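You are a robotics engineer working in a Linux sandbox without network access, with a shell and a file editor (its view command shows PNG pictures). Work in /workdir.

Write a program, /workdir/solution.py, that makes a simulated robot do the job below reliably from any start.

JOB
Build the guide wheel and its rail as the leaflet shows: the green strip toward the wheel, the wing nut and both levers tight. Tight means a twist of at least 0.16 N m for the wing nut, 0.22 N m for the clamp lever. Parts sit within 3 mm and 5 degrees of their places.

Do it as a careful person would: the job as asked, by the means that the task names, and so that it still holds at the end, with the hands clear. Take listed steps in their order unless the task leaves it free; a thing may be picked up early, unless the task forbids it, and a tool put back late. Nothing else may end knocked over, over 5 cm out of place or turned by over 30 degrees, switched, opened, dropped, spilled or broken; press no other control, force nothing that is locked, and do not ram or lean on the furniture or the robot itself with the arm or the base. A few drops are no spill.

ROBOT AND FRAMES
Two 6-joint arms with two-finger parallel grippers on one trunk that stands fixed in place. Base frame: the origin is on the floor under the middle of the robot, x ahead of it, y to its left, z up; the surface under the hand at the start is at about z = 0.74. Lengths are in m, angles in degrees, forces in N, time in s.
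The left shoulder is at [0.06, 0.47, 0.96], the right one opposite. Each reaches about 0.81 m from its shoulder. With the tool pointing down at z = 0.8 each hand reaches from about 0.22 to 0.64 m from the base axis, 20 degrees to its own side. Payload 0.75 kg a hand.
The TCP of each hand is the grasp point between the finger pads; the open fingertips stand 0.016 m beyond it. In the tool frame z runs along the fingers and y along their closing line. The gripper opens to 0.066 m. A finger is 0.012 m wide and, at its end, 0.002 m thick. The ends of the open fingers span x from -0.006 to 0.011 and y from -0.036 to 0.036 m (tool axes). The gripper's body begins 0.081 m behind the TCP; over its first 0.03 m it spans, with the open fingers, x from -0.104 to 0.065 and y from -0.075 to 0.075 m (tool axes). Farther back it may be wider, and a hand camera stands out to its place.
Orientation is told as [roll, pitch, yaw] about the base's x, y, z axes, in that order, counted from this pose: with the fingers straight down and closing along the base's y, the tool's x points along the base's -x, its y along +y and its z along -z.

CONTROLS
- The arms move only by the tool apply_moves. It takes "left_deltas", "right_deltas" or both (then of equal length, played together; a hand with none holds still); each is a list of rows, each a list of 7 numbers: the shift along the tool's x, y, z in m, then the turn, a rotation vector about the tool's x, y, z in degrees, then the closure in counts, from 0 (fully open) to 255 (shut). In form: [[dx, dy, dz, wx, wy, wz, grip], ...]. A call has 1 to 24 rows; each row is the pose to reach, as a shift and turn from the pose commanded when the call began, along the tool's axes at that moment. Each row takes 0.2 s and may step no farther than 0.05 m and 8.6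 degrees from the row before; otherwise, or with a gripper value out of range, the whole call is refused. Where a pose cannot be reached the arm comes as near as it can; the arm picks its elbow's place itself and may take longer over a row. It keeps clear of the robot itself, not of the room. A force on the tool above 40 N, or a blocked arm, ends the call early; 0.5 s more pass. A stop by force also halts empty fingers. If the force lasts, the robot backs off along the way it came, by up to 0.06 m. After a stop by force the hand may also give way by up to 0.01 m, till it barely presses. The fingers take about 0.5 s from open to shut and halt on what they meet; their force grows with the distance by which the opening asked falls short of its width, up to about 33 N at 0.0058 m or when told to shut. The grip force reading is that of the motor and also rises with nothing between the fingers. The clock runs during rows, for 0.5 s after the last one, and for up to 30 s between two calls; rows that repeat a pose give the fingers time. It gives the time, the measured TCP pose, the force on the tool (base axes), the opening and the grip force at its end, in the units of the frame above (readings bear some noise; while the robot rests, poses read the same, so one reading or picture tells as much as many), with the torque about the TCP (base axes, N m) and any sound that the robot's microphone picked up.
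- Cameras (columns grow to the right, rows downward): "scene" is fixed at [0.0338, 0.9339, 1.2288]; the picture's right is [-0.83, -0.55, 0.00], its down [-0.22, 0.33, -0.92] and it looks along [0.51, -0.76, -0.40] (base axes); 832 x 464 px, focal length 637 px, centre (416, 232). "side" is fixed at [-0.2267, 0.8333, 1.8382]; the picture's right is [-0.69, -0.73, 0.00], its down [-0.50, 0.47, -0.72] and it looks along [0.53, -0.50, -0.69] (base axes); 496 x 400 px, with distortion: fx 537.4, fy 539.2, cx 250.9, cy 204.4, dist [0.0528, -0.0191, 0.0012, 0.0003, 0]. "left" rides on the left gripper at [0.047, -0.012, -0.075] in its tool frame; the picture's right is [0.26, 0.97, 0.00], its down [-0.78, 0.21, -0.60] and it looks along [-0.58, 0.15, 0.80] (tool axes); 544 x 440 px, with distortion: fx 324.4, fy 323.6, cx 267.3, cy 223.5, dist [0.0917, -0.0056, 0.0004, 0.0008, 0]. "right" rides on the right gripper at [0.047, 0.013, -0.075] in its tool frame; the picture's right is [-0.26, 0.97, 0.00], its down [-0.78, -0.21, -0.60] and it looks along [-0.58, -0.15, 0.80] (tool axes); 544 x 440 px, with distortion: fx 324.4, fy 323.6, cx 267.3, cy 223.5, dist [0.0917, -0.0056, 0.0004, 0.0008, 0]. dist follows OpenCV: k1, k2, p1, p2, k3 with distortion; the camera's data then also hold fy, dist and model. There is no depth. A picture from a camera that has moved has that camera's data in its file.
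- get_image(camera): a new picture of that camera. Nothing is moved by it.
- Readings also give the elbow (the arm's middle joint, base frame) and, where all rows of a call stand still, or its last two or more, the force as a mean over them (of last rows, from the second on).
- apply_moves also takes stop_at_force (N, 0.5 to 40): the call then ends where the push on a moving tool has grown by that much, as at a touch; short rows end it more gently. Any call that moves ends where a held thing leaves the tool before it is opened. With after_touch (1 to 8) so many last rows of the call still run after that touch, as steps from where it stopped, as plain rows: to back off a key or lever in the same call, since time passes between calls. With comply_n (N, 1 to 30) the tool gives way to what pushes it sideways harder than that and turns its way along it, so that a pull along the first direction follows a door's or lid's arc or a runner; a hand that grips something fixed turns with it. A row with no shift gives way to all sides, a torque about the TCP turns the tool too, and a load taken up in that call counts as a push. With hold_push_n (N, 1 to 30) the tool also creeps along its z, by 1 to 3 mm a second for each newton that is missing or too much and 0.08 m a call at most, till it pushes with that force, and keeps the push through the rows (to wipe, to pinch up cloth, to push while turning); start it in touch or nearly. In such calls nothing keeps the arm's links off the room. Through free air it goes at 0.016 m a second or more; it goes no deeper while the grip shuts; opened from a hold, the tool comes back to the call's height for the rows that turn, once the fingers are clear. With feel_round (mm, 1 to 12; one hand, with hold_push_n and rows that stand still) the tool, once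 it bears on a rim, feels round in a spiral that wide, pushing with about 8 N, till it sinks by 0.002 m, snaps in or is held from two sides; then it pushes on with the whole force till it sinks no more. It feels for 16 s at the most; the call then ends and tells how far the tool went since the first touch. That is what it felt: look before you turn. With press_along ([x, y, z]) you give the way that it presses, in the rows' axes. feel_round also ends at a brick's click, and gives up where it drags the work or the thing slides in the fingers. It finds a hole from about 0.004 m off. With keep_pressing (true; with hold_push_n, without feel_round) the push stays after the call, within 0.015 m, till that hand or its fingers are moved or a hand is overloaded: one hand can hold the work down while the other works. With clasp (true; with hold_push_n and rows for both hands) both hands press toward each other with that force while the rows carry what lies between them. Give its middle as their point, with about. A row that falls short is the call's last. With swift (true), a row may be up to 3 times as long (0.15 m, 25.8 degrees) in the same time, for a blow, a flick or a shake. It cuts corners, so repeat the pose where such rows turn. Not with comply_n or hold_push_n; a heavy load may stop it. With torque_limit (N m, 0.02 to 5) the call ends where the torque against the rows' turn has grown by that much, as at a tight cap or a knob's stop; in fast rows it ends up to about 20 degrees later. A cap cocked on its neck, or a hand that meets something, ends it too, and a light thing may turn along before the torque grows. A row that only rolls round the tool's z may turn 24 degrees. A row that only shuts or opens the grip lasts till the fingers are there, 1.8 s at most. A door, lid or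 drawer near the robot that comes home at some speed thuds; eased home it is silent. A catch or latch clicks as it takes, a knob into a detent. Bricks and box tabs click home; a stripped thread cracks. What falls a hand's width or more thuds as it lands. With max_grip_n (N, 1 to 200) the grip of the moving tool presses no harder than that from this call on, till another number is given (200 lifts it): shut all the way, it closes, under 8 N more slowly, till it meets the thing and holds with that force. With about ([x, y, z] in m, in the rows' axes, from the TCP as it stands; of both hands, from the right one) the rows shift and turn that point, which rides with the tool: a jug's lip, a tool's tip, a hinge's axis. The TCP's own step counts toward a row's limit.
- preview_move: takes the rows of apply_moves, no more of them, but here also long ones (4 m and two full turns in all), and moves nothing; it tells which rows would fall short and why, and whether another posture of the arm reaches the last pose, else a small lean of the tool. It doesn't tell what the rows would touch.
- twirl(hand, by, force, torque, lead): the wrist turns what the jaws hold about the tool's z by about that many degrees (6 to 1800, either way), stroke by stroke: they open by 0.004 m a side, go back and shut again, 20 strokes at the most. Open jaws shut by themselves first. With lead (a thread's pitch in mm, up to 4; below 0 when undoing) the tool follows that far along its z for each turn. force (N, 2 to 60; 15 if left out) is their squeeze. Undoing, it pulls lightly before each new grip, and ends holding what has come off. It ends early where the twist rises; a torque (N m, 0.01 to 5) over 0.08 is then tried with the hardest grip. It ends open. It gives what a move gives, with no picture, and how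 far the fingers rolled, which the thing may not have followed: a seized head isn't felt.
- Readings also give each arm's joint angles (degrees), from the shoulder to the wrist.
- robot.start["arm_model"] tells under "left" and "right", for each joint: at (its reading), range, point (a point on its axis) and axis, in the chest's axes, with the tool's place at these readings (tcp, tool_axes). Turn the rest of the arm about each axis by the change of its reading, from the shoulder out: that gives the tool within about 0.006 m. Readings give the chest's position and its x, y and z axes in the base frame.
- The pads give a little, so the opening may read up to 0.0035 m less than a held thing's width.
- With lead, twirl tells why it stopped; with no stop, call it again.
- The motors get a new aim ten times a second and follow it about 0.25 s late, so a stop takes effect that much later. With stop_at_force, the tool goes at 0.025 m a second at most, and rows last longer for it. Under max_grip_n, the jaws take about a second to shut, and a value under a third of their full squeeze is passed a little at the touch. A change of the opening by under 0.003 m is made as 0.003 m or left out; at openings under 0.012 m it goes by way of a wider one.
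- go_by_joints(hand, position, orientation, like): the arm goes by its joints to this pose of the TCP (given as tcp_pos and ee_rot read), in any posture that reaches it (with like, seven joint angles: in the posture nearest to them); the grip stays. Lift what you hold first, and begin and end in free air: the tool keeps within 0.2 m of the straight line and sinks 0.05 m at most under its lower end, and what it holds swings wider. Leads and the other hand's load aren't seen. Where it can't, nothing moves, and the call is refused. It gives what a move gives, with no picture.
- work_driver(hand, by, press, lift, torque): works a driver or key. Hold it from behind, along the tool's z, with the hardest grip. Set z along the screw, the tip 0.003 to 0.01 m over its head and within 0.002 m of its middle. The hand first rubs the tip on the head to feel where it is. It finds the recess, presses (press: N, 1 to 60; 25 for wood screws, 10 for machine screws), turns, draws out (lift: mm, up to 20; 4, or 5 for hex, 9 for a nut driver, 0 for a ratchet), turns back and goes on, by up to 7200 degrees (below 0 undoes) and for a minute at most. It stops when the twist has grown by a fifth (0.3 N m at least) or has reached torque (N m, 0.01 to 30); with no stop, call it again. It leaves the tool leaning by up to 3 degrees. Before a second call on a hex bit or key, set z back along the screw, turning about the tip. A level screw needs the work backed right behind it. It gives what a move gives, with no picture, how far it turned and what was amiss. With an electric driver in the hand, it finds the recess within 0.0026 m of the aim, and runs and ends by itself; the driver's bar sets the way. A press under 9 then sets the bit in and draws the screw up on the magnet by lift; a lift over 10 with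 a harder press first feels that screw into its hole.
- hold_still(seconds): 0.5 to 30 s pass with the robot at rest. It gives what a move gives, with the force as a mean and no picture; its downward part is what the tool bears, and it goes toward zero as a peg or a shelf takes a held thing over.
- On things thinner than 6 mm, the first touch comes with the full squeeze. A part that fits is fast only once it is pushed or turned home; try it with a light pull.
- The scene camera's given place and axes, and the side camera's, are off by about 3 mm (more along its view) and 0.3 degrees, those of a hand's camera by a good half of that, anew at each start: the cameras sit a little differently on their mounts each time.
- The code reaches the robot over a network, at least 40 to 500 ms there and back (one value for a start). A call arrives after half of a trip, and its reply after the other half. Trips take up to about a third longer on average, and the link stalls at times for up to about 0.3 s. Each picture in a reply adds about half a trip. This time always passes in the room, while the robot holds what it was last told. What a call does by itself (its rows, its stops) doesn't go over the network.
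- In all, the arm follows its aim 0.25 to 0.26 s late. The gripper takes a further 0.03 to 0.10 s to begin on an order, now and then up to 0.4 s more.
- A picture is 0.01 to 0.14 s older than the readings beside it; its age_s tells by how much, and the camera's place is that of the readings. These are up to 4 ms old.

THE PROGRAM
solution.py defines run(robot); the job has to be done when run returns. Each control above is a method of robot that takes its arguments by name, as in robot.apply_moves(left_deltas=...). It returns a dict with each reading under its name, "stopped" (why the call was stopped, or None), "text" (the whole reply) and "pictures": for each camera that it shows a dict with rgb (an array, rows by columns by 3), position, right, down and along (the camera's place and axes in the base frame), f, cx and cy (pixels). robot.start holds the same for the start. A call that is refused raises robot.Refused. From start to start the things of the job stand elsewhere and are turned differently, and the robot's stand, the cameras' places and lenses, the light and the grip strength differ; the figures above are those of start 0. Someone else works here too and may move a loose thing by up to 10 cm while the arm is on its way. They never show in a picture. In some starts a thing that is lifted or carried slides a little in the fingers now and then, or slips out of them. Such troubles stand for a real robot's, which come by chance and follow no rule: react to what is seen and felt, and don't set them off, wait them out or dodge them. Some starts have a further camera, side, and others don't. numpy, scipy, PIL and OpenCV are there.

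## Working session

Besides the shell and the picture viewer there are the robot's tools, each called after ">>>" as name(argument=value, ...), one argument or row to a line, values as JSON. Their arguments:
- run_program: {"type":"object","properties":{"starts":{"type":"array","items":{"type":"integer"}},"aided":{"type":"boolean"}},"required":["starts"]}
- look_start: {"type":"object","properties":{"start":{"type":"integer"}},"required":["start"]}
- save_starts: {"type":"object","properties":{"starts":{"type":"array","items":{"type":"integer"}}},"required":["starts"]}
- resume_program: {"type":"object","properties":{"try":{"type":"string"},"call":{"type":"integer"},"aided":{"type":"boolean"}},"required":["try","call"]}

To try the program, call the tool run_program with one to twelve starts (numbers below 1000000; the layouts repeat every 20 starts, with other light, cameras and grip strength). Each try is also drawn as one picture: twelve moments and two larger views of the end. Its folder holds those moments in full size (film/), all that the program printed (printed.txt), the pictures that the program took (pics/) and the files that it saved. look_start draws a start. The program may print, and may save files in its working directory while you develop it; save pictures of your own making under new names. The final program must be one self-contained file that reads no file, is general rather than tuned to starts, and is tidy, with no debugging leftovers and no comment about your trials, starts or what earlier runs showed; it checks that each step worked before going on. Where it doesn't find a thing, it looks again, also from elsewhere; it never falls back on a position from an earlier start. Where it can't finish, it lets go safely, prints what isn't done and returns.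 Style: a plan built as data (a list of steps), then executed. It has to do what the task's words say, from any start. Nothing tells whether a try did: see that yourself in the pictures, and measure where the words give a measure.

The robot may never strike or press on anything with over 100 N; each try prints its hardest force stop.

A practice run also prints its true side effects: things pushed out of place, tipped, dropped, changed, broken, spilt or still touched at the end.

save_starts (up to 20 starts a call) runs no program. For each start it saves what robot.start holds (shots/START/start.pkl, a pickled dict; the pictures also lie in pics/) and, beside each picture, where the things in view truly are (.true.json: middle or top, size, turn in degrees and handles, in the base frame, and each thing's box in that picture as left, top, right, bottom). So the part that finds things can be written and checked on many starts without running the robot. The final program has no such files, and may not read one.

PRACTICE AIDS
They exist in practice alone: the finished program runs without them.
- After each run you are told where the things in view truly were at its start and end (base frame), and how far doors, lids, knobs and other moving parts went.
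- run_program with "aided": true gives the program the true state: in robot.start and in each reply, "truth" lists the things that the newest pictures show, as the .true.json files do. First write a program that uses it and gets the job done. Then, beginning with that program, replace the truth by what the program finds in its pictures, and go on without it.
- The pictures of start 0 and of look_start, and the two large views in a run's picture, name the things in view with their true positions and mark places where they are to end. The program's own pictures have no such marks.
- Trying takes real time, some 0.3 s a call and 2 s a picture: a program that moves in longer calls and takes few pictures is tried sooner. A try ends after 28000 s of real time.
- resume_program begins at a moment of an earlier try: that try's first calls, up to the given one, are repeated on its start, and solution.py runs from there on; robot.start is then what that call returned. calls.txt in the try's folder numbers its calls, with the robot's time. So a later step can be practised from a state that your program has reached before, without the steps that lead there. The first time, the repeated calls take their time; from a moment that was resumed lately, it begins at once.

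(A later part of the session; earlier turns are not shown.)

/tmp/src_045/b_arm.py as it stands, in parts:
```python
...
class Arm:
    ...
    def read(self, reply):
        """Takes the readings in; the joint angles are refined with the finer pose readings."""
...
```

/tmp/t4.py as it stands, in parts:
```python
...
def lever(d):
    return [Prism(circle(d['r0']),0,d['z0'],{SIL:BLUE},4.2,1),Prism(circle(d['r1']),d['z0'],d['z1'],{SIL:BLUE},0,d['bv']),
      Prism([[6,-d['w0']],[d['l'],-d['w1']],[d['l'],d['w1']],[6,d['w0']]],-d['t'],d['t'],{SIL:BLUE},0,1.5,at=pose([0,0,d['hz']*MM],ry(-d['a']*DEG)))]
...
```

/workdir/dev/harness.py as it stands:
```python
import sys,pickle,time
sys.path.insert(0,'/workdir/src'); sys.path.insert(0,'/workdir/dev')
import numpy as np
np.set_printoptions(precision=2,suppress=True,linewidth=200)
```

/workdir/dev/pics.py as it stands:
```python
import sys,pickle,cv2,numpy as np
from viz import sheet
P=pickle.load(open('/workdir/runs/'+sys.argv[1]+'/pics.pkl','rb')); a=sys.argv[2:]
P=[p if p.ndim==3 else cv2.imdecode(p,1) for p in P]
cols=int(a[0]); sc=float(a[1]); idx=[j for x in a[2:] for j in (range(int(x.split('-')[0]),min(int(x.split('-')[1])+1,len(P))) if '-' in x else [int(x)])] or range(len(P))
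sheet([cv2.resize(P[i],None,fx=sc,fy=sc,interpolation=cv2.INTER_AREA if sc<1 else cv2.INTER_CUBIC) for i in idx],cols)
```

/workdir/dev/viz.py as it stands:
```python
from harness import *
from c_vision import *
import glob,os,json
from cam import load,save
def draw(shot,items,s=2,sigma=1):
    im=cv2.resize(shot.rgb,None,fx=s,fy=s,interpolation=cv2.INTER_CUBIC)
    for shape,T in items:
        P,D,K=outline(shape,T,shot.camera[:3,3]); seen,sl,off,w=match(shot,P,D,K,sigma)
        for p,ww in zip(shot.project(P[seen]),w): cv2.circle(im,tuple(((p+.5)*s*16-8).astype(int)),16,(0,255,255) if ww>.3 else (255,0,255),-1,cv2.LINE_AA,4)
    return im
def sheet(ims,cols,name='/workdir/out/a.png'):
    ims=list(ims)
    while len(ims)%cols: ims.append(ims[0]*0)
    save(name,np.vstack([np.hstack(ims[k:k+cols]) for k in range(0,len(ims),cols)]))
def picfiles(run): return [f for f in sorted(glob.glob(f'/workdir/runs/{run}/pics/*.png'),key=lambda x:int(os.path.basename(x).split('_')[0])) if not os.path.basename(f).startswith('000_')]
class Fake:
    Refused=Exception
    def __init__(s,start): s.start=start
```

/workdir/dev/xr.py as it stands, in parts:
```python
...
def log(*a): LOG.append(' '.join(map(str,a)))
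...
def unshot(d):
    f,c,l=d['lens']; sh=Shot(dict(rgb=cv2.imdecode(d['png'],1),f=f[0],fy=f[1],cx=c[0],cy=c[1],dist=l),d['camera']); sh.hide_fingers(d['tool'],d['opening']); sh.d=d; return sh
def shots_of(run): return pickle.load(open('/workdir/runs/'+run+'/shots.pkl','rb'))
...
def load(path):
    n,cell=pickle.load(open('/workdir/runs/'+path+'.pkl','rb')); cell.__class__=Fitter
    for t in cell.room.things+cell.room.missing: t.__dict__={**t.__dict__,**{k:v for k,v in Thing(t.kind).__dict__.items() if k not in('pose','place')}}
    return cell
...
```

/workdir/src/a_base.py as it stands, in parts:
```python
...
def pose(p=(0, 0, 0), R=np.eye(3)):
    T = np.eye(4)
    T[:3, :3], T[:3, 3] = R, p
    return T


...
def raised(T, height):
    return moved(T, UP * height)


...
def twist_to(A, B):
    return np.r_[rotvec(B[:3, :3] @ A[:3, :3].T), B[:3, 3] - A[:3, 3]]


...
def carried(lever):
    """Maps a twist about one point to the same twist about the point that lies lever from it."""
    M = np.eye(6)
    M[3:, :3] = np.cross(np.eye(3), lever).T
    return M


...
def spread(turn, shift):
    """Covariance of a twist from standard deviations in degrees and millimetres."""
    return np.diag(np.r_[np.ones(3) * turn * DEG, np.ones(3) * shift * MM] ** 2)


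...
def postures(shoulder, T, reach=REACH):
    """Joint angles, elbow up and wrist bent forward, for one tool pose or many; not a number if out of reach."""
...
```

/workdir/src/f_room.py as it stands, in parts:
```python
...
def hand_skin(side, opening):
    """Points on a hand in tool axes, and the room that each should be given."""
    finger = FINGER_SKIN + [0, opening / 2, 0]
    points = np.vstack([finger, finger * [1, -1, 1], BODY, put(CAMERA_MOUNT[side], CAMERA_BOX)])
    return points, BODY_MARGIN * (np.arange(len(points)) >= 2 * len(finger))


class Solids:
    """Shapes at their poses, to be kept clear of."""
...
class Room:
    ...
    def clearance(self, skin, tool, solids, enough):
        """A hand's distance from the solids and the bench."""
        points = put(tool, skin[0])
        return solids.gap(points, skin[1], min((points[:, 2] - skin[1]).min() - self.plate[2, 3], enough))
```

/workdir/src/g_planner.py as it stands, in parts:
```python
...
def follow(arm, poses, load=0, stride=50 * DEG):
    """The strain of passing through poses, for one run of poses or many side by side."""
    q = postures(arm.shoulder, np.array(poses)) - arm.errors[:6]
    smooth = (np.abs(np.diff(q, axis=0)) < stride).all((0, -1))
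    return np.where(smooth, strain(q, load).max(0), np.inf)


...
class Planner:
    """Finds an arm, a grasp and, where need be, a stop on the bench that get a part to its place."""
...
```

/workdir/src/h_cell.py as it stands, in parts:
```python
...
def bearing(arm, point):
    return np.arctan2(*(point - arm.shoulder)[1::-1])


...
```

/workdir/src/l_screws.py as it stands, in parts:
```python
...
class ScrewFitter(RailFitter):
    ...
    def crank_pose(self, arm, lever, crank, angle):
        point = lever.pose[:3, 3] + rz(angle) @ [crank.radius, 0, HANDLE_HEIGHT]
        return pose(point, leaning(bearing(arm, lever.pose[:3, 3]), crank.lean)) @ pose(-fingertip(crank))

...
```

```bash
cd /workdir/dev && cat > /tmp/q1.py <<'E'
from xr import *
c=load('051_start208/s15'); arm=c.arms['left']; lever=c.room.at(LEVERS[0]); az=bearing(arm,lever.pose[:3,3])
print(arm.shoulder,lever.pose[:3,3],(arm.errors[:6]/DEG).round(1))
planner=Planner(c.room,c.arms,lever); solids=Solids([*planner.others,(lever.shape[:2],raised(lever.pose,2*MM))])
for radius in (31,34,37,40,43):
  for depth in (10,4,-2,-5):
    o=[]
    for lean in (51,54,57,60,63,66,69):
        cr=Crank(radius*MM,lean*DEG,depth*MM); T=c.crank_pose(arm,lever,cr,az); q=postures(arm.shoulder,T)-arm.errors[:6]
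        g=c.room.clearance(hand_skin('left',0),T,Solids([(lever.shape[:2],lever.pose)]),.03); g2=c.room.clearance(hand_skin('left',0),T,Solids(planner.others),.03)
        o.append('%4.1f/%3.0f/%3.0f g%4.1f/%2.0f'%(follow(arm,[T]),q[1]/DEG,q[2]/DEG,g*1e3,g2*1e3))
    print(radius,'%3d'%depth,*o,sep='|')
E
PYTHONPATH=. python3 /tmp/q1.py
cat > /tmp/q2.py <<'E'
import glob,re,numpy as np
for f in sorted(glob.glob('/workdir/runs/051_*/log.txt')):
    t=open(f).read()
    for name,part in zip(('L','R'),(t.split('STEP 16')[1].split('STEP 17')[0],t.split('STEP 18')[1] if 'STEP 18' in t else '')):
        R=np.array([[float(x) for x in m] for m in re.findall(r'crank n\d+ aim +(-?\d+) at +(-?\d+) r (\d+)/(\d+) lean (\d+) d (-?\d+) z (-?[\d.]+) twist (-?[\d.]+)',part)])
        if not len(R): continue
        far=np.abs(R[:,0])<40
        print(f[-11:-8],name,len(R),'rounds',len(re.findall('see.*post lever',part)),'lean',R[far,4].max(),'d',R[far,5].min(),'far z',np.percentile(R[far,6],[10,50,90]).round(1),'other z',np.percentile(R[~far,6],[10,50,90]).round(1),'max twist',R[:,7].max())
E
python3 /tmp/q2.py
```

```text
200 L 142 rounds 5 lean 30.0 d 10.0 far z [-3.5  0.8  2.9] other z [-3.3 -1.2  1.7] max twist 0.65
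200 R 150 rounds 5 lean 51.0 d 10.0 far z [0.6 2.4 4.6] other z [-3.4  0.2  3.5] max twist 0.69
201 L 144 rounds 6 lean 45.0 d 10.0 far z [-0.6  2.2  6.8] other z [-3.4 -0.4  5.3] max twist 0.65
201 R 157 rounds 6 lean 42.0 d 10.0 far z [-1.6  1.7  3.3] other z [-3.5 -0.4  1.9] max twist 0.65
202 L 137 rounds 6 lean 15.0 d 10.0 far z [-2.8 -1.6 -0.8] other z [-3.9 -2.6 -1. ] max twist 0.7
202 R 154 rounds 5 lean 21.0 d 10.0 far z [-4.6 -0.6  1.5] other z [-3.3 -1.8  0.2] max twist 0.65
203 L 174 rounds 6 lean 39.0 d 10.0 far z [-1.8  3.5 12. ] other z [-1.3  2.2 13.9] max twist 0.75
203 R 140 rounds 5 lean 18.0 d 10.0 far z [-3.6 -0.3  1.4] other z [-3.  -1.8 -0.6] max twist 0.65
205 L 168 rounds 6 lean 27.0 d 10.0 far z [-0.7  2.3  4.3] other z [-1.8 -0.1  3.2] max twist 0.76
205 R 146 rounds 6 lean 24.0 d 10.0 far z [-2.8 -1.2  0.5] other z [-3.4 -2.1  0.1] max twist 0.65
207 L 137 rounds 6 lean 15.0 d 10.0 far z [-3.8 -1.2 -0.3] other z [-4.  -2.8 -1. ] max twist 0.7
207 R 188 rounds 6 lean 24.0 d 10.0 far z [-7.7 -1.7  1.7] other z [-8.8 -2.3 -0.6] max twist 0.65
208 L 469 rounds 10 lean 60.0 d -5.0 far z [-3.   3.7  8.3] other z [-2.2  3.3 12.3] max twist 0.7
210 L 166 rounds 6 lean 27.0 d 10.0 far z [-0.3  2.3  5. ] other z [-0.6  1.7  5.4] max twist 0.76
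210 R 152 rounds 5 lean 27.0 d 10.0 far z [-2.2  0.6  2.5] other z [-2.4 -0.6  1.1] max twist 0.65
211 L 155 rounds 6 lean 24.0 d 10.0 far z [-4.8  0.3  2.7] other z [-3.3 -1.   1.1] max twist 0.65
211 R 186 rounds 6 lean 15.0 d 10.0 far z [-3.  -1.4 -0.2] other z [-4.  -2.  -0.5] max twist 0.65
213 L 155 rounds 6 lean 18.0 d 10.0 far z [-2.4 -0.5  1.5] other z [-2.9 -1.3  0.7] max twist 0.7
213 R 193 rounds 6 lean 15.0 d 10.0 far z [-3.  -1.8 -0.8] other z [-4.  -2.3 -1. ] max twist 0.65
214 L 159 rounds 6 lean 15.0 d 10.0 far z [-1.6 -0.2  0.8] other z [-2.9 -1.7  0. ] max twist 0.76
214 R 152 rounds 5 lean 45.0 d 10.0 far z [-0.7  2.4  4.4] other z [-4.1 -1.4  2. ] max twist 0.76
218 L 150 rounds 6 lean 27.0 d 10.0 far z [-2.8  0.2  2.8] other z [-3.6 -1.6  1.3] max twist 0.71
218 R 156 rounds 5 lean 24.0 d 10.0 far z [-1.4 -0.3  1.8] other z [-3.4 -1.7  0.1] max twist 0.65Traceback (most recent call last):
  File "/tmp/q1.py", line 1, in <module>
    from xr import *
  File "/workdir/dev/xr.py", line 5, in <module>
    M=importlib.import_module(TOP); globals().update({k:v for k,v in vars(M).items() if not k.startswith('__')})
    return _bootstrap._gcd_import(name[level:], package, level)
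           ~~~~~~~~~~~~~~~~~~~~~~^^^^^^^^^^^^^^^^^^^^^^^^^^^^^^
  File "/workdir/src/m_job.py", line 1, in <module>
    from l_screws import *  # DEV
    ^^^^^^^^^^^^^^^^^^^^^^
  File "/workdir/src/l_screws.py", line 1, in <module>
    from k_rail import *  # DEV
    ^^^^^^^^^^^^^^^^^^^^
  File "/workdir/src/k_rail.py", line 1, in <module>
    from j_handling import *  # DEV
    ^^^^^^^^^^^^^^^^^^^^^^^^
  File "/workdir/src/j_handling.py", line 1, in <module>
    from i_survey import *  # DEV
    ^^^^^^^^^^^^^^^^^^^^^^
  File "/workdir/src/i_survey.py", line 1, in <module>
    from h_cell import *  # DEV
    ^^^^^^^^^^^^^^^^^^^^
  File "/workdir/src/h_cell.py", line 1, in <module>
    from g_planner import *  # DEV
    ^^^^^^^^^^^^^^^^^^^^^^^
  File "/workdir/src/g_planner.py", line 1, in <module>
    from f_room import *  # DEV
    ^^^^^^^^^^^^^^^^^^^^
  File "/workdir/src/f_room.py", line 1, in <module>
    from e_parts import *  # DEV
    ^^^^^^^^^^^^^^^^^^^^^
  File "/workdir/src/e_parts.py", line 1, in <module>
    from d_calibration import *  # DEV
    ^^^^^^^^^^^^^^^^^^^^^^^^^^^
  File "/workdir/src/d_calibration.py", line 1, in <module>
    from c_vision import *  # DEV
    ^^^^^^^^^^^^^^^^^^^^^^
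  File "/workdir/src/c_vision.py", line 1, in <module>
    from b_arm import *  # DEV
    ^^^^^^^^^^^^^^^^^^^
  File "/workdir/src/b_arm.py", line 1, in <module>
    from a_base import *  # DEV
    ^^^^^^^^^^^^^^^^^^^^
  File "/workdir/src/a_base.py", line 7, in <module>
    import cv2
ModuleNotFoundError: No module named 'cv2'
```

```bash
cd /workdir/dev && cp /tmp/q1.py q1.py && cp /tmp/q2.py cranks.py && python3 q1.py 2>&1 | tail -22
```

```text
[0.06 0.47 0.96] [0.64 0.01 0.81] [-1.2  0.2 -0.   3.6 -0.9  3.7]
31| 10| inf/nan/nan g-2.4/30| inf/nan/nan g-2.4/30| inf/ 70/-64 g-3.1/30| 2.7/ 68/-57 g-4.4/30| 2.5/ 66/-52 g-5.7/30| 3.3/ 66/-49 g-6.9/29| inf/ 65/-46 g-7.4/28
31|  4| inf/nan/nan g-1.4/30| inf/nan/nan g-2.4/30| 1.9/ 67/-58 g-2.7/30| 1.3/ 65/-52 g-2.9/30| 1.7/ 64/-48 g-4.2/30| 4.8/ 64/-45 g-5.5/30| inf/ 63/-42 g-6.8/30
31| -2| inf/nan/nan g 0.1/30| 1.9/ 67/-60 g-1.0/30| 0.6/ 64/-53 g-2.0/30| 0.8/ 63/-48 g-3.0/30| 1.9/ 62/-44 g-3.0/30| 6.4/ 62/-41 g-4.1/30| inf/ 62/-39 g-5.4/30
31| -5| inf/nan/nan g-0.3/30| 0.9/ 66/-57 g-0.5/30| 0.4/ 63/-51 g-0.6/30| 0.9/ 62/-46 g-1.5/30| 2.3/ 61/-43 g-2.7/30| inf/ 61/-40 g-3.9/30| inf/ 61/-37 g-5.1/30
34| 10| inf/nan/nan g-0.6/30| inf/nan/nan g-1.9/30| inf/nan/nan g-3.1/30| 4.1/ 69/-60 g-4.2/30| 3.1/ 68/-55 g-4.4/30| 3.5/ 67/-51 g-5.9/30| inf/ 66/-48 g-7.4/29
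34|  4| inf/nan/nan g 0.6/30| inf/nan/nan g-0.4/30| 3.4/ 69/-61 g-1.7/30| 1.8/ 67/-55 g-2.9/30| 2.0/ 65/-50 g-4.2/30| 3.8/ 65/-47 g-4.6/30| inf/ 64/-44 g-6.0/30
34| -2| inf/nan/nan g 0.5/30| 3.7/ 69/-64 g 0.3/30| 1.1/ 66/-56 g-0.2/30| 1.0/ 64/-50 g-1.5/30| 1.6/ 63/-46 g-2.8/30| 5.4/ 63/-43 g-4.1/30| inf/ 62/-41 g-5.0/30
34| -5| inf/nan/nan g 2.0/30| 2.1/ 67/-61 g 0.8/30| 0.6/ 65/-54 g-0.4/30| 0.8/ 63/-48 g-1.5/30| 1.8/ 62/-45 g-2.7/30| 6.2/ 62/-42 g-2.9/30| inf/ 61/-39 g-4.3/30
37| 10| inf/nan/nan g-0.6/30| inf/nan/nan g-1.1/30| inf/nan/nan g-1.3/30| inf/ 71/-64 g-2.8/30| 4.2/ 69/-58 g-4.4/30| 4.1/ 68/-53 g-5.9/30| 6.3/ 67/-50 g-6.7/29
37|  4| inf/nan/nan g 0.9/30| inf/nan/nan g-0.4/30| inf/ 71/-65 g-1.4/30| 2.8/ 68/-58 g-1.6/30| 2.4/ 66/-53 g-2.9/30| 3.0/ 66/-49 g-4.5/30| inf/ 65/-46 g-6.0/30
37| -2| inf/nan/nan g 2.4/30| inf/nan/nan g 1.1/30| 2.1/ 67/-59 g-0.2/30| 1.3/ 65/-53 g-1.5/30| 1.6/ 64/-49 g-2.0/30| 4.4/ 63/-45 g-3.1/30| inf/ 63/-43 g-4.7/30
37| -5| inf/nan/nan g 2.3/30| 4.2/ 69/-65 g 1.2/30| 1.2/ 66/-56 g 0.6/30| 0.9/ 64/-51 g 0.0/30| 1.5/ 63/-47 g-1.4/30| 5.2/ 63/-43 g-2.9/30| inf/ 62/-41 g-4.3/30
40| 10| inf/nan/nan g 1.7/30| inf/nan/nan g 0.2/30| inf/nan/nan g-1.3/30| inf/nan/nan g-2.8/30| inf/ 71/-61 g-3.2/30| 5.0/ 69/-56 g-4.9/30| 5.4/ 69/-53 g-6.7/27
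40|  4| inf/nan/nan g 2.2/30| inf/nan/nan g 1.7/30| inf/nan/nan g 0.1/30| 4.4/ 70/-61 g-1.4/30| 3.1/ 68/-55 g-2.9/30| 3.3/ 67/-51 g-3.6/30| inf/ 66/-48 g-5.3/30
40| -2| inf/nan/nan g 3.0/30| inf/nan/nan g 1.9/30| 3.8/ 69/-62 g 1.3/30| 1.8/ 67/-56 g 0.1/30| 1.9/ 65/-51 g-1.5/30| 3.5/ 64/-47 g-3.1/30| inf/ 64/-44 g-4.1/30
40| -5| inf/nan/nan g 4.3/30| inf/nan/nan g 2.9/30| 2.2/ 67/-59 g 1.4/30| 1.2/ 65/-53 g 0.0/30| 1.6/ 64/-49 g-1.4/30| 4.2/ 63/-45 g-1.9/30| inf/ 63/-43 g-3.6/30
43| 10| inf/nan/nan g 1.8/30| inf/nan/nan g 0.3/30| inf/nan/nan g-0.0/30| inf/nan/nan g-1.3/30| inf/ 73/-65 g-3.1/30| inf/ 71/-59 g-4.9/29| inf/ 70/-55 g-5.9/25
43|  4| inf/nan/nan g 3.2/30| inf/nan/nan g 1.7/30| inf/nan/nan g 0.1/30| inf/ 72/-65 g-0.4/30| 4.2/ 69/-58 g-1.7/30| 3.9/ 68/-54 g-3.5/30| 5.9/ 67/-51 g-5.3/30
43| -2| inf/nan/nan g 4.7/30| inf/nan/nan g 3.1/30| inf/nan/nan g 1.6/30| 2.9/ 68/-59 g 0.1/30| 2.3/ 66/-53 g-0.9/30| 2.8/ 66/-49 g-2.0/30| inf/ 65/-46 g-3.9/30
43| -5| inf/nan/nan g 5.0/30| inf/nan/nan g 3.6/30| 4.1/ 69/-63 g 2.3/30| 1.8/ 67/-56 g 1.5/30| 1.8/ 65/-51 g-0.1/30| 3.4/ 64/-47 g-1.9/30| inf/ 64/-45 g-3.6/30
```

```bash
cd /workdir && dev/st 051_start202 17 0 150 'see|PLAN|TROUBLE|carry|lift|jaws|find' | head -48; cd dev; python3 -c "
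import pickle,numpy as np
a=pickle.load(open('axles.pkl','rb')); print({i:tuple(np.round((np.array(a[i])-[.03,.04])/.05)*.05+[.03,.04]) for i in range(20)})" | sed 's/np.float64//g; s/0000000[0-9]*//g; s/9999999[0-9]*/9/g'
```

```text
PLAN lever right 3.5 ('right', (10, 60, 0, -90), 32, False)
 see 102 s158 lying lever 0.71/98 [-0.8 0.7 -0.2] [1.1 -0.3 -0.9] at [677.9 -285.5 757.7] yaw -34
jaws r n1238 t1644 tcp [655.4 -332.4 821.4] err [-0.2 -1.2 -2.3] [0.2 0.4 -0.3] F [3.6, -0.5, 3.2] w499 
 see 103 s159 lying lever 0.63/117 [0.6 -0.3 0.4] [0.1 -0.5 0.4] at [678. -286. 758.2] yaw -34
jaws r n1244 t1651 tcp [671.1 -299.1 760.8] err [1.5 0.3 0.1] [0.3 -0.4 -0.3] F [-16.1, -1.5, 5.4] w31 
lift r n1245 t1652 tcp [667. -300.5 783.6] err [-4.1 -1.4 -8.7] [-0.2 1.1 0.1] F [13.9, 2.4, -8.3] w31 part [674.7 -288.1 40.6]
 see 104 s160 hold lever 0.65/84 [-0.1 0.3 -0.4] [0.1 0.2 -0.3] at [675. -287.6 781.] yaw -34
carry r n1248 t1660 tcp [630.4 -237.6 838.7] err [98.4 -159.5 -20.2] [15.8 118.2 -99.2] F [15.2, 2.2, -7.6] w31 part [629.8 -222.5 97.1]
carry r n1249 t1666 tcp [547.9 -106.3 853.6] err [16. -28.2 -5.3] [2.8 20.8 -17.1] F [-14.4, -5.6, 3.7] w31 part [543.6 -100.6 100.1]
carry r n1250 t1667 tcp [530.7 -78.8 856.9] err [-1.3 -0.7 -2.] [0.2 0.2 -0.1] F [-14.9, -5.6, 3.0] w31 part [530. -74.5 102.2]
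 see 105 s161 hold lever 0.60/97 [-13.7 -1.1 -1.6] [0.5 -6.7 -0.1] at [530.5 -81.2 842.2] yaw -172 #2 of [42 42 58 20 57 41 22 33 28 38]
 see 106 s162 hold lever 0.41/91 [-8. -1.9 0.] [-0.1 -0.4 2.4] at [530.7 -73.7 846.5] yaw -170 #2 of [32 31 37 20 33 23 14 28 12 18 19 16 2 15 5 13 8 10 2 1 3 3 3 2 
TROUBLE n1264 start the right lever the lever has slid too far in the fingers < check_hold:48 check_holds:206 check_holds:84 enter:219 start_thread:35
carry r n1265 t1713 tcp [501.5 -191.4 829.6] err [21.8 92.1 38.4] [38.4 -15.2 29.2] F [12.3, 5.6, -6.6] w31 part [494.9 -197.9 81.2]
carry r n1266 t1717 tcp [479.4 -283.6 791.3] err [-0.3 -0. 0.1] [-0. 0.2 0.3] F [-12.4, -5.8, 2.2] w31 part [468.2 -288.8 49.6]
 see 107 s163 hold lever 0.64/90 [5.1 -8.7 2.6] [2.2 -0.4 -5.3] at [470.5 -289.1 784.1] yaw 118 #6 of [43 57 34 57 14 45 58 20 42 6]
jaws r n1272 t1724 tcp [479.2 -282.3 763.8] err [0.1 -0.2 0.] [-0.1 -0. 0.] F [3.5, 1.8, -1.0] w42 part [469. -288. 18.8]
jaws r n1274 t1728 tcp [497.4 -264.7 832.5] err [0.3 0. 0.1] [0.1 0.1 0.1] F [-1.7, -2.7, 2.3] w66 
 see 108 s164 lying lever 0.74/89 [0.6 0.4 0.3] [0.3 -0.2 -0.7] at [469.2 -287.9 758.8] yaw 117
 find lever 0.76*0.85 [469. -288. 759.] yaw 117 tilt 97
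 find lever 0.58*0.32 [506. -267. 759.] yaw -63 tilt 89
PLAN lever right 5.3 ('right', False, 32, array([310., -350., 760.]))
 see 109 s170 lying lever 0.81/95 [-0.5 -1.4 -0.1] [-0.1 -0.1 -0.1] at [469. -288.1 758.6] yaw 117
jaws r n1307 t1770 tcp [489. -271.7 834.8] err [-0.9 -0.4 -0.6] [-0. 0.1 -0.2] F [-1.8, -1.0, 3.1] w55 
 see 110 s171 lying lever 0.69/132 [0.1 -1.2 -0.] [0.2 0.1 -0.4] at [469.2 -288. 758.2] yaw 116
jaws r n1313 t1776 tcp [481.4 -281.9 762.5] err [-0. -0.5 -0.3] [-0.1 -0.1 0.1] F [3.5, 1.8, 3.3] w304 
lift r n1314 t1778 tcp [481.3 -281.6 791.7] err [-0.1 0.3 -0.9] [-0.2 0. 0.4] F [6.3, 3.3, -7.3] w304 part [469.4 -288.3 47.5]
 see 111 s172 hold lever 0.66/90 [0.1 0.6 -0.2] [0. 0.3 0.2] at [469.6 -287.9 788.] yaw 117
carry r n1317 t1785 tcp [320.4 -344.5 792.2] err [-1.5 -0.8 -1.8] [-0. 0.2 -0.2] F [8.4, 3.7, -5.8] w304 part [308.2 -350.7 48.8]
 see 112 s173 hold lever 0.67/90 [0.3 0.1 0.1] [0. -0.1 0.] at [307.9 -351. 788.8] yaw 117
jaws r n1323 t1792 tcp [320.5 -344.2 762.5] err [-0. 0. -0.] [-0. -0. -0.1] F [-0.8, -0.7, -0.6] w414 part [308.4 -350.6 18.9]
jaws r n1325 t1796 tcp [328.3 -333.1 834.8] err [-0.1 0.4 -0.2] [-0.3 0.2 -0.2] F [4.7, 3.4, -5.8] w66 
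 see 113 s174 lying lever 0.74/94 [-1. -0.9 0.4] [-0.1 0.6 -1.6] at [308.4 -350.1 758.4] yaw 117
PLAN lever right 2.7 ('right', (10, 60, 0, -90), 32, False)
 see 114 s176 lying lever 0.80/99 [-0.2 -2. 0.1] [-0.3 -0.1 0.1] at [308. -350.1 758.5] yaw 117
jaws r n1334 t1805 tcp [352.7 -321.4 822.] err [1.2 0.3 -0.4] [-0.1 -0.3 0.] F [-9.2, -4.8, 2.6] w499 
 see 115 s177 lying lever 0.58/118 [-1.6 -1.3 0.4] [0.2 0.2 0.4] at [308.3 -350. 758.8] yaw 117
jaws r n1340 t1812 tcp [322.7 -341.9 761.9] err [0.6 0.4 0.6] [-0.1 0.1 -0.] F [-9.1, -4.6, 7.0] w31 
lift r n1341 t1813 tcp [321.8 -342.3 790.5] err [-0.9 -0.4 -2.3] [-0.1 0.4 0.2] F [5.1, 2.2, -8.2] w31 part [307.4 -350.4 47.5]
 see 116 s178 hold lever 0.66/100 [-7.8 13.1 -4.6] [0.8 2.6 6.6] at [308.1 -347.6 794.4] yaw 116 #4 of [58 55 62 18 66 56 39 48 22 34]
carry r n1344 t1821 tcp [462.8 -161.9 833.] err [-69. -86.5 -26.2] [-35.4 15.2 -19.] F [-9.6, -3.0, 3.3] w31 part [457.5 -168.5 80.4]
carry r n1345 t1826 tcp [532.9 -75.4 859.2] err [1.1 0. -0.1] [0.2 0.1 -0.3] F [-12.1, -4.6, 5.0] w31 part [532.4 -73.9 104.1]
 see 117 s179 hold lever 0.60/98 [-0.3 -0.4 -1.6] [0.2 0. 0.1] at [532.7 -73.8 844.2] yaw -172
TROUBLE n1347 start the right lever the lever has slid too far in the fingers < check_hold:48 check_holds:206 check_holds:84 enter:219 start_thread:35
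carry r n1348 t1838 tcp [505. -156.2 832.4] err [23. 65.9 42.2] [41.4 -17.3 27.6] F [-10.8, -5.3, 1.4] w31 part [497.2 -164.4 82.5]
carry r n1349 t1843 tcp [481.4 -221.4 789.8] err [-0.6 0.8 -0.4] [0.3 -0. 0.2] F [-13.8, -9.0, 1.7] w31 part [468. -228.2 49.1]
 see 118 s180 hold lever 0.66/98 [1.1 1.2 -0.5] [-0.1 0.1 0.2] at [467.9 -228. 789.3] yaw 117
jaws r n1355 t1850 tcp [483.1 -221.5 764.7] err [-0.1 -0.1 0.4] [-0. 0.1 -0.] F [3.2, 1.7, -0.6] w42 part [469.7 -228.3 24.1]
{0: ((0.53), (0.04)), 1: ((0.53), (-0.01)), 2: ((0.43), (0.04)), 3: ((0.48), (-0.06)), 4: ((0.43), (-0.11)), 5: ((0.48), (-0.01)), 6: ((0.43), (-0.01)), 7: ((0.43), (0.04)), 8: ((0.53), (-0.11)), 9: ((0.43), (-0.01)), 10: ((0.48), (-0.01)), 11: ((0.43), (-0.06)), 12: ((0.43), (0.04)), 13: ((0.43), (-0.01)), 14: ((0.48), (0.09)), 15: ((0.48), (0.04)), 16: ((0.48), (-0.06)), 17: ((0.48), (0.04)), 18: ((0.48), (-0.01)), 19: ((0.53), (-0.06))}
```

```bash
cd /workdir/dev && python3 pics.py 051_start202 3 0.9 104 105 106 107 116 117 && ./st 051_start202 17 0 420 'hold|PLAN|TROUBLE' | tail -n +14 | cut -c1-150
```

```text
 see 118 s180 hold lever 0.66/98 [1.1 1.2 -0.5] [-0.1 0.1 0.2] at [467.9 -228. 789.3] yaw 117
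PLAN lever right 5.4 ('right', False, 32, array([381., -350., 760.]))
 see 122 s189 hold lever 0.62/96 [-0.5 -0.5 -0.] [-0. -0.1 -0.1] at [470.9 -226.8 784.2] yaw 120
 see 123 s190 hold lever 0.71/96 [-0.3 -0.3 0.2] [0. -0.1 0.1] at [378.6 -350.6 785.8] yaw 121
PLAN lever right 2.7 ('right', (10, 60, 0, -90), 32, False)
 see 127 s195 hold lever 0.71/89 [-0.7 0.1 0.9] [0.6 0.1 0.1] at [382.5 -349.9 786.5] yaw 122
 see 128 s196 hold lever 0.57/101 [-16.9 -0.9 -1.6] [0.3 -7.1 0.7] at [529.9 -81.4 844.3] yaw -172 #4 of [50 50 56 17 57 47 28 40 28 37]
TROUBLE n1434 start the right lever the lever has slid too far in the fingers < check_hold:48 check_holds:206 check_holds:84 enter:219 start_thread:35
 see 129 s197 hold lever 0.65/101 [0.6 1.8 -0.7] [0. 0.2 0.4] at [469.7 -229.7 789.8] yaw 120
PLAN lever right 5.5 ('right', False, 32, array([368., -463., 760.]))
 see 133 s206 hold lever 0.63/89 [-0.4 -0.5 0.7] [0.5 0.1 -0.4] at [475. -227.2 786.5] yaw 122
 see 134 s207 hold lever 0.65/88 [-0.1 -0.3 0.3] [-0.1 -0.2 0.] at [367. -463.3 787.7] yaw 92
PLAN lever right 2.8 ('right', (10, 60, 0, -90), 32, False)
 see 138 s212 hold lever 0.70/92 [-0.5 0.2 0.] [0.1 -0.1 0.] at [369.1 -462.9 787.4] yaw 91
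 see 139 s213 hold lever 0.56/104 [-17.1 -0.9 -1.7] [0.4 -7.3 0.8] at [530.6 -82.4 842.9] yaw -172 #4 of [46 45 57 20 58 46 23 40 29 36]
TROUBLE n1522 start the right lever the lever has slid too far in the fingers < check_hold:48 check_holds:206 check_holds:84 enter:219 start_thread:35
 see 140 s214 hold lever 0.61/105 [0.8 1.9 -0.7] [0. 0.2 0.4] at [470.3 -229.4 790.5] yaw 120
PLAN lever right 5.5 ('right', False, 32, array([369., -464., 760.]))
 see 144 s223 hold lever 0.63/86 [-0.4 -1. 0.6] [0.6 0.1 -0.1] at [475.2 -226.6 785.7] yaw 124
 see 145 s224 hold lever 0.68/85 [-0.1 -0.3 0.3] [-0.1 -0.2 -0.] at [370.5 -463.4 788.6] yaw 94
PLAN lever right 2.8 ('right', (10, 60, 0, -90), 32, False)
 see 149 s229 hold lever 0.70/93 [-0.5 0.3 0.5] [0.5 -0.1 0.] at [369.5 -464. 786.2] yaw 94
 see 150 s230 hold lever 0.54/105 [-17.8 -1.2 -1.7] [0.5 -7.6 0.8] at [530.6 -81.9 843.8] yaw -172 #4 of [48 47 51 19 57 47 26 40 27 36]
TROUBLE n1610 start the right lever the lever has slid too far in the fingers < check_hold:48 check_holds:206 check_holds:84 enter:219 start_thread:35
 see 151 s231 hold lever 0.60/105 [0.6 1.8 -1.] [-0.1 0.3 0.3] at [471.9 -229.1 788.6] yaw 123
PLAN lever right 5.3 ('right', False, 32, array([315., -292., 761.]))
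 see 155 s240 hold lever 0.65/90 [-0.6 -0.2 0.1] [0.4 -0.3 0.1] at [479.9 -226.4 785.5] yaw 128
 see 156 s241 hold lever 0.66/90 [0.1 -0.1 0.1] [-0. -0. -0.] at [316.4 -291.9 788.2] yaw 128
PLAN lever right 2.7 ('right', (10, 60, 0, -90), 32, False)
 see 160 s246 hold lever 0.65/89 [-0.8 0. 0.6] [0.2 -0. 0.5] at [313.3 -294.8 784.6] yaw 129
 see 161 s247 hold lever 0.53/106 [-14.1 -1. -1.3] [0.4 -6.7 0.1] at [529.6 -81.3 840.7] yaw -172 #2 of [47 44 56 18 55 48 21 42 28 36]
```

View /workdir/out/a.png

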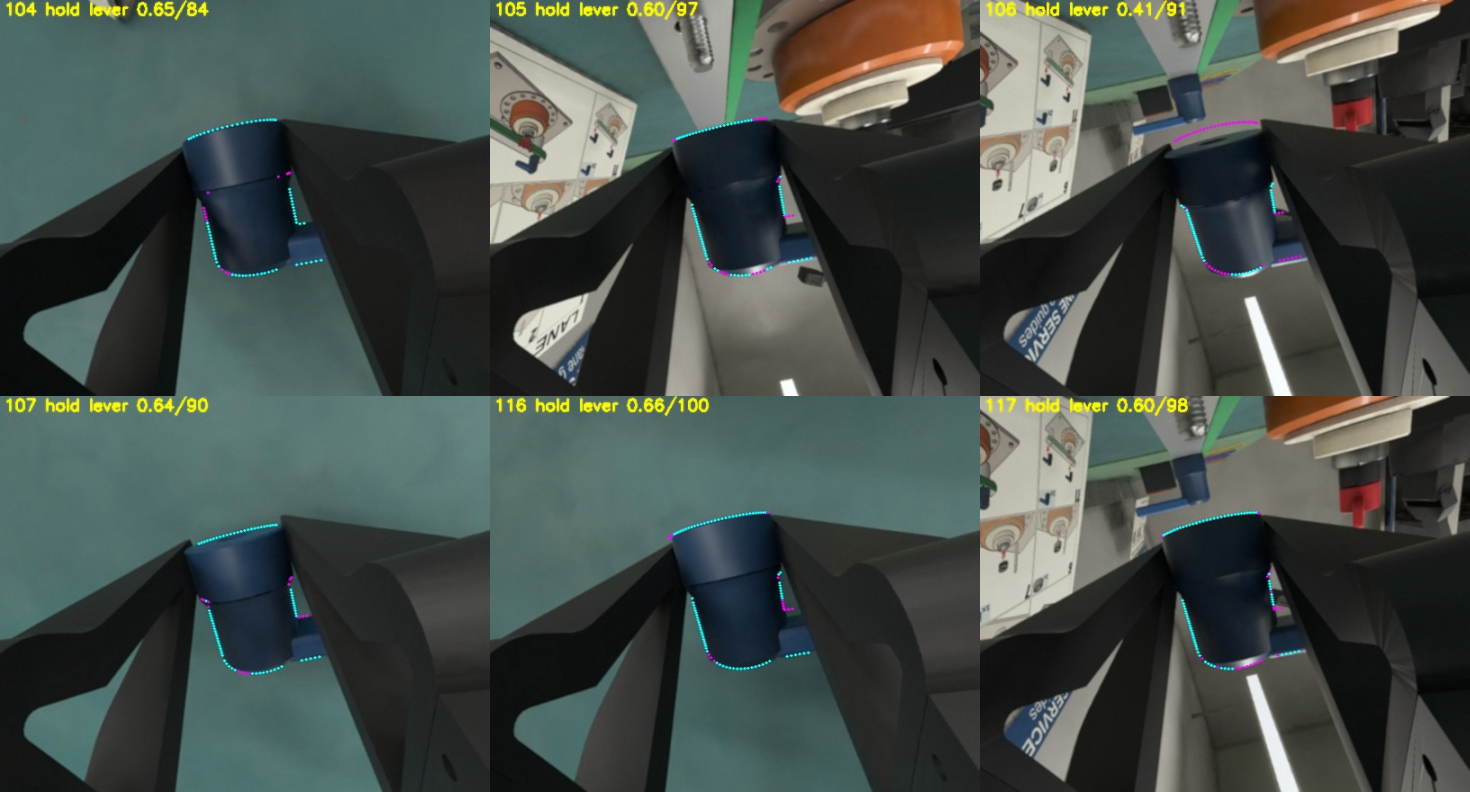

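```bash
cd /workdir/dev && cat viz.py | head -50; cat bench.py
```

```text
from harness import *
from c_vision import *
import glob,os,json
from cam import load,save
def draw(shot,items,s=2,sigma=1):
    im=cv2.resize(shot.rgb,None,fx=s,fy=s,interpolation=cv2.INTER_CUBIC)
    for shape,T in items:
        P,D,K=outline(shape,T,shot.camera[:3,3]); seen,sl,off,w=match(shot,P,D,K,sigma)
        for p,ww in zip(shot.project(P[seen]),w): cv2.circle(im,tuple(((p+.5)*s*16-8).astype(int)),16,(0,255,255) if ww>.3 else (255,0,255),-1,cv2.LINE_AA,4)
    return im
def sheet(ims,cols,name='/workdir/out/a.png'):
    ims=list(ims)
    while len(ims)%cols: ims.append(ims[0]*0)
    save(name,np.vstack([np.hstack(ims[k:k+cols]) for k in range(0,len(ims),cols)]))
def picfiles(run): return [f for f in sorted(glob.glob(f'/workdir/runs/{run}/pics/*.png'),key=lambda x:int(os.path.basename(x).split('_')[0])) if not os.path.basename(f).startswith('000_')]
class Fake:
    Refused=Exception
    def __init__(s,start): s.start=start
from xr import *
import collections,c_vision
B=pickle.load(open('/workdir/out/bench.pkl','rb'))
def evaluate(sel=lambda b:True,false=True):
    R=collections.defaultdict(lambda:([],[])); rng=np.random.default_rng(0)
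    for b in filter(sel,B):
        sh=unshot(b['d']); oth=[(FIXTURES,b['d']['plate'])]+[(SHAPES[k],U) for k,U in b['others']]; T=b['T']; shape=SHAPES[b['kind']]
        doubt=unsure(T,4.5,[4,4,1.5]) if b['who']=='lying' else spread(2,2) if b['who']=='hold' else spread([.3,.3,20],[1,1,3])
        f=Fit(sh,shape,T,doubt,3,oth); R[b['who'],b['kind']][0].append((f.score,b['run'][-2:]))
        for k in range(2*false):
            a=rng.uniform(0,7); s=np.r_[np.cos(a),np.sin(a),0]*rng.uniform(.008,.02) if b['who']!='post' else UP*rng.uniform(.008,.03)
            g=Fit(sh,shape,moved(T,s),doubt,8,oth)
            if np.linalg.norm(g.pose[:3,3]-f.pose[:3,3])>.003: R[b['who'],b['kind']][1].append(g.score)
    for k in sorted(R):
        t,f=sorted(R[k][0]),sorted(R[k][1])+[0]*(not false); print('%-5s %-7s'%k,'med %.2f min'%t[len(t)//2][0],*['%.2f(%s)'%x for x in t[:3]],'| false med %.2f max'%np.median(f),*['%.2f'%x for x in f[-3:]])
if __name__=='__main__':
    t=time.time(); evaluate(); print(time.time()-t)
```

```bash
cd /workdir/dev && cat > q3.py <<'E'
from xr import *
S=shots_of('051_start202'); ims=[]
for i in (160,161,196,178,213,230):
    d=S[i]; sh=unshot(d); T=d['tool']@d['held']
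    axes = carried(T[:3,3] - put(d['tool'], PAD)) @ np.kron(np.eye(2), d['tool'][:3, :3]); doubt = axes @ spread([1.5, 3, 1.5], [2, 0.7, 2]) @ axes.T
    f=Fit(sh,SHAPES['lever'],T,doubt,6); print(i,f.score,f.support,twist_to(T,f.pose)[:3]/DEG,twist_to(T,f.pose)[3:]*1e3)
    sh.rgb=(255*(sh.rgb/255)**.6).astype(np.uint8)
    ims.append(draw(sh,[(SHAPES['lever'],f.pose)],3)[330:980,540:1140])
sheet(ims,3)
E
python3 q3.py
```

```text
160 0.6476766605993436 54.40483949034486 [-0.15  0.3  -0.44] [ 0.06  0.18 -0.35]
161 0.49158634254613803 42.27642545896787 [-0.11 -0.34 -0.37] [ 0.13  0.23 -0.01]
196 0.5666049846190268 50.42784363109338 [-0.02  0.01 -0.05] [-0.1   0.24  0.01]
178 0.6655875617854881 57.90611787533746 [-0.87  0.22  0.19] [0.7  0.35 0.23]
213 0.5105341598341123 46.45860854490422 [-0.22  0.09 -0.03] [-0.16  0.2   0.01]
230 0.5304326214773507 47.73893593296156 [-0.03 -0.14 -0.05] [-0.03  0.21  0.04]
```

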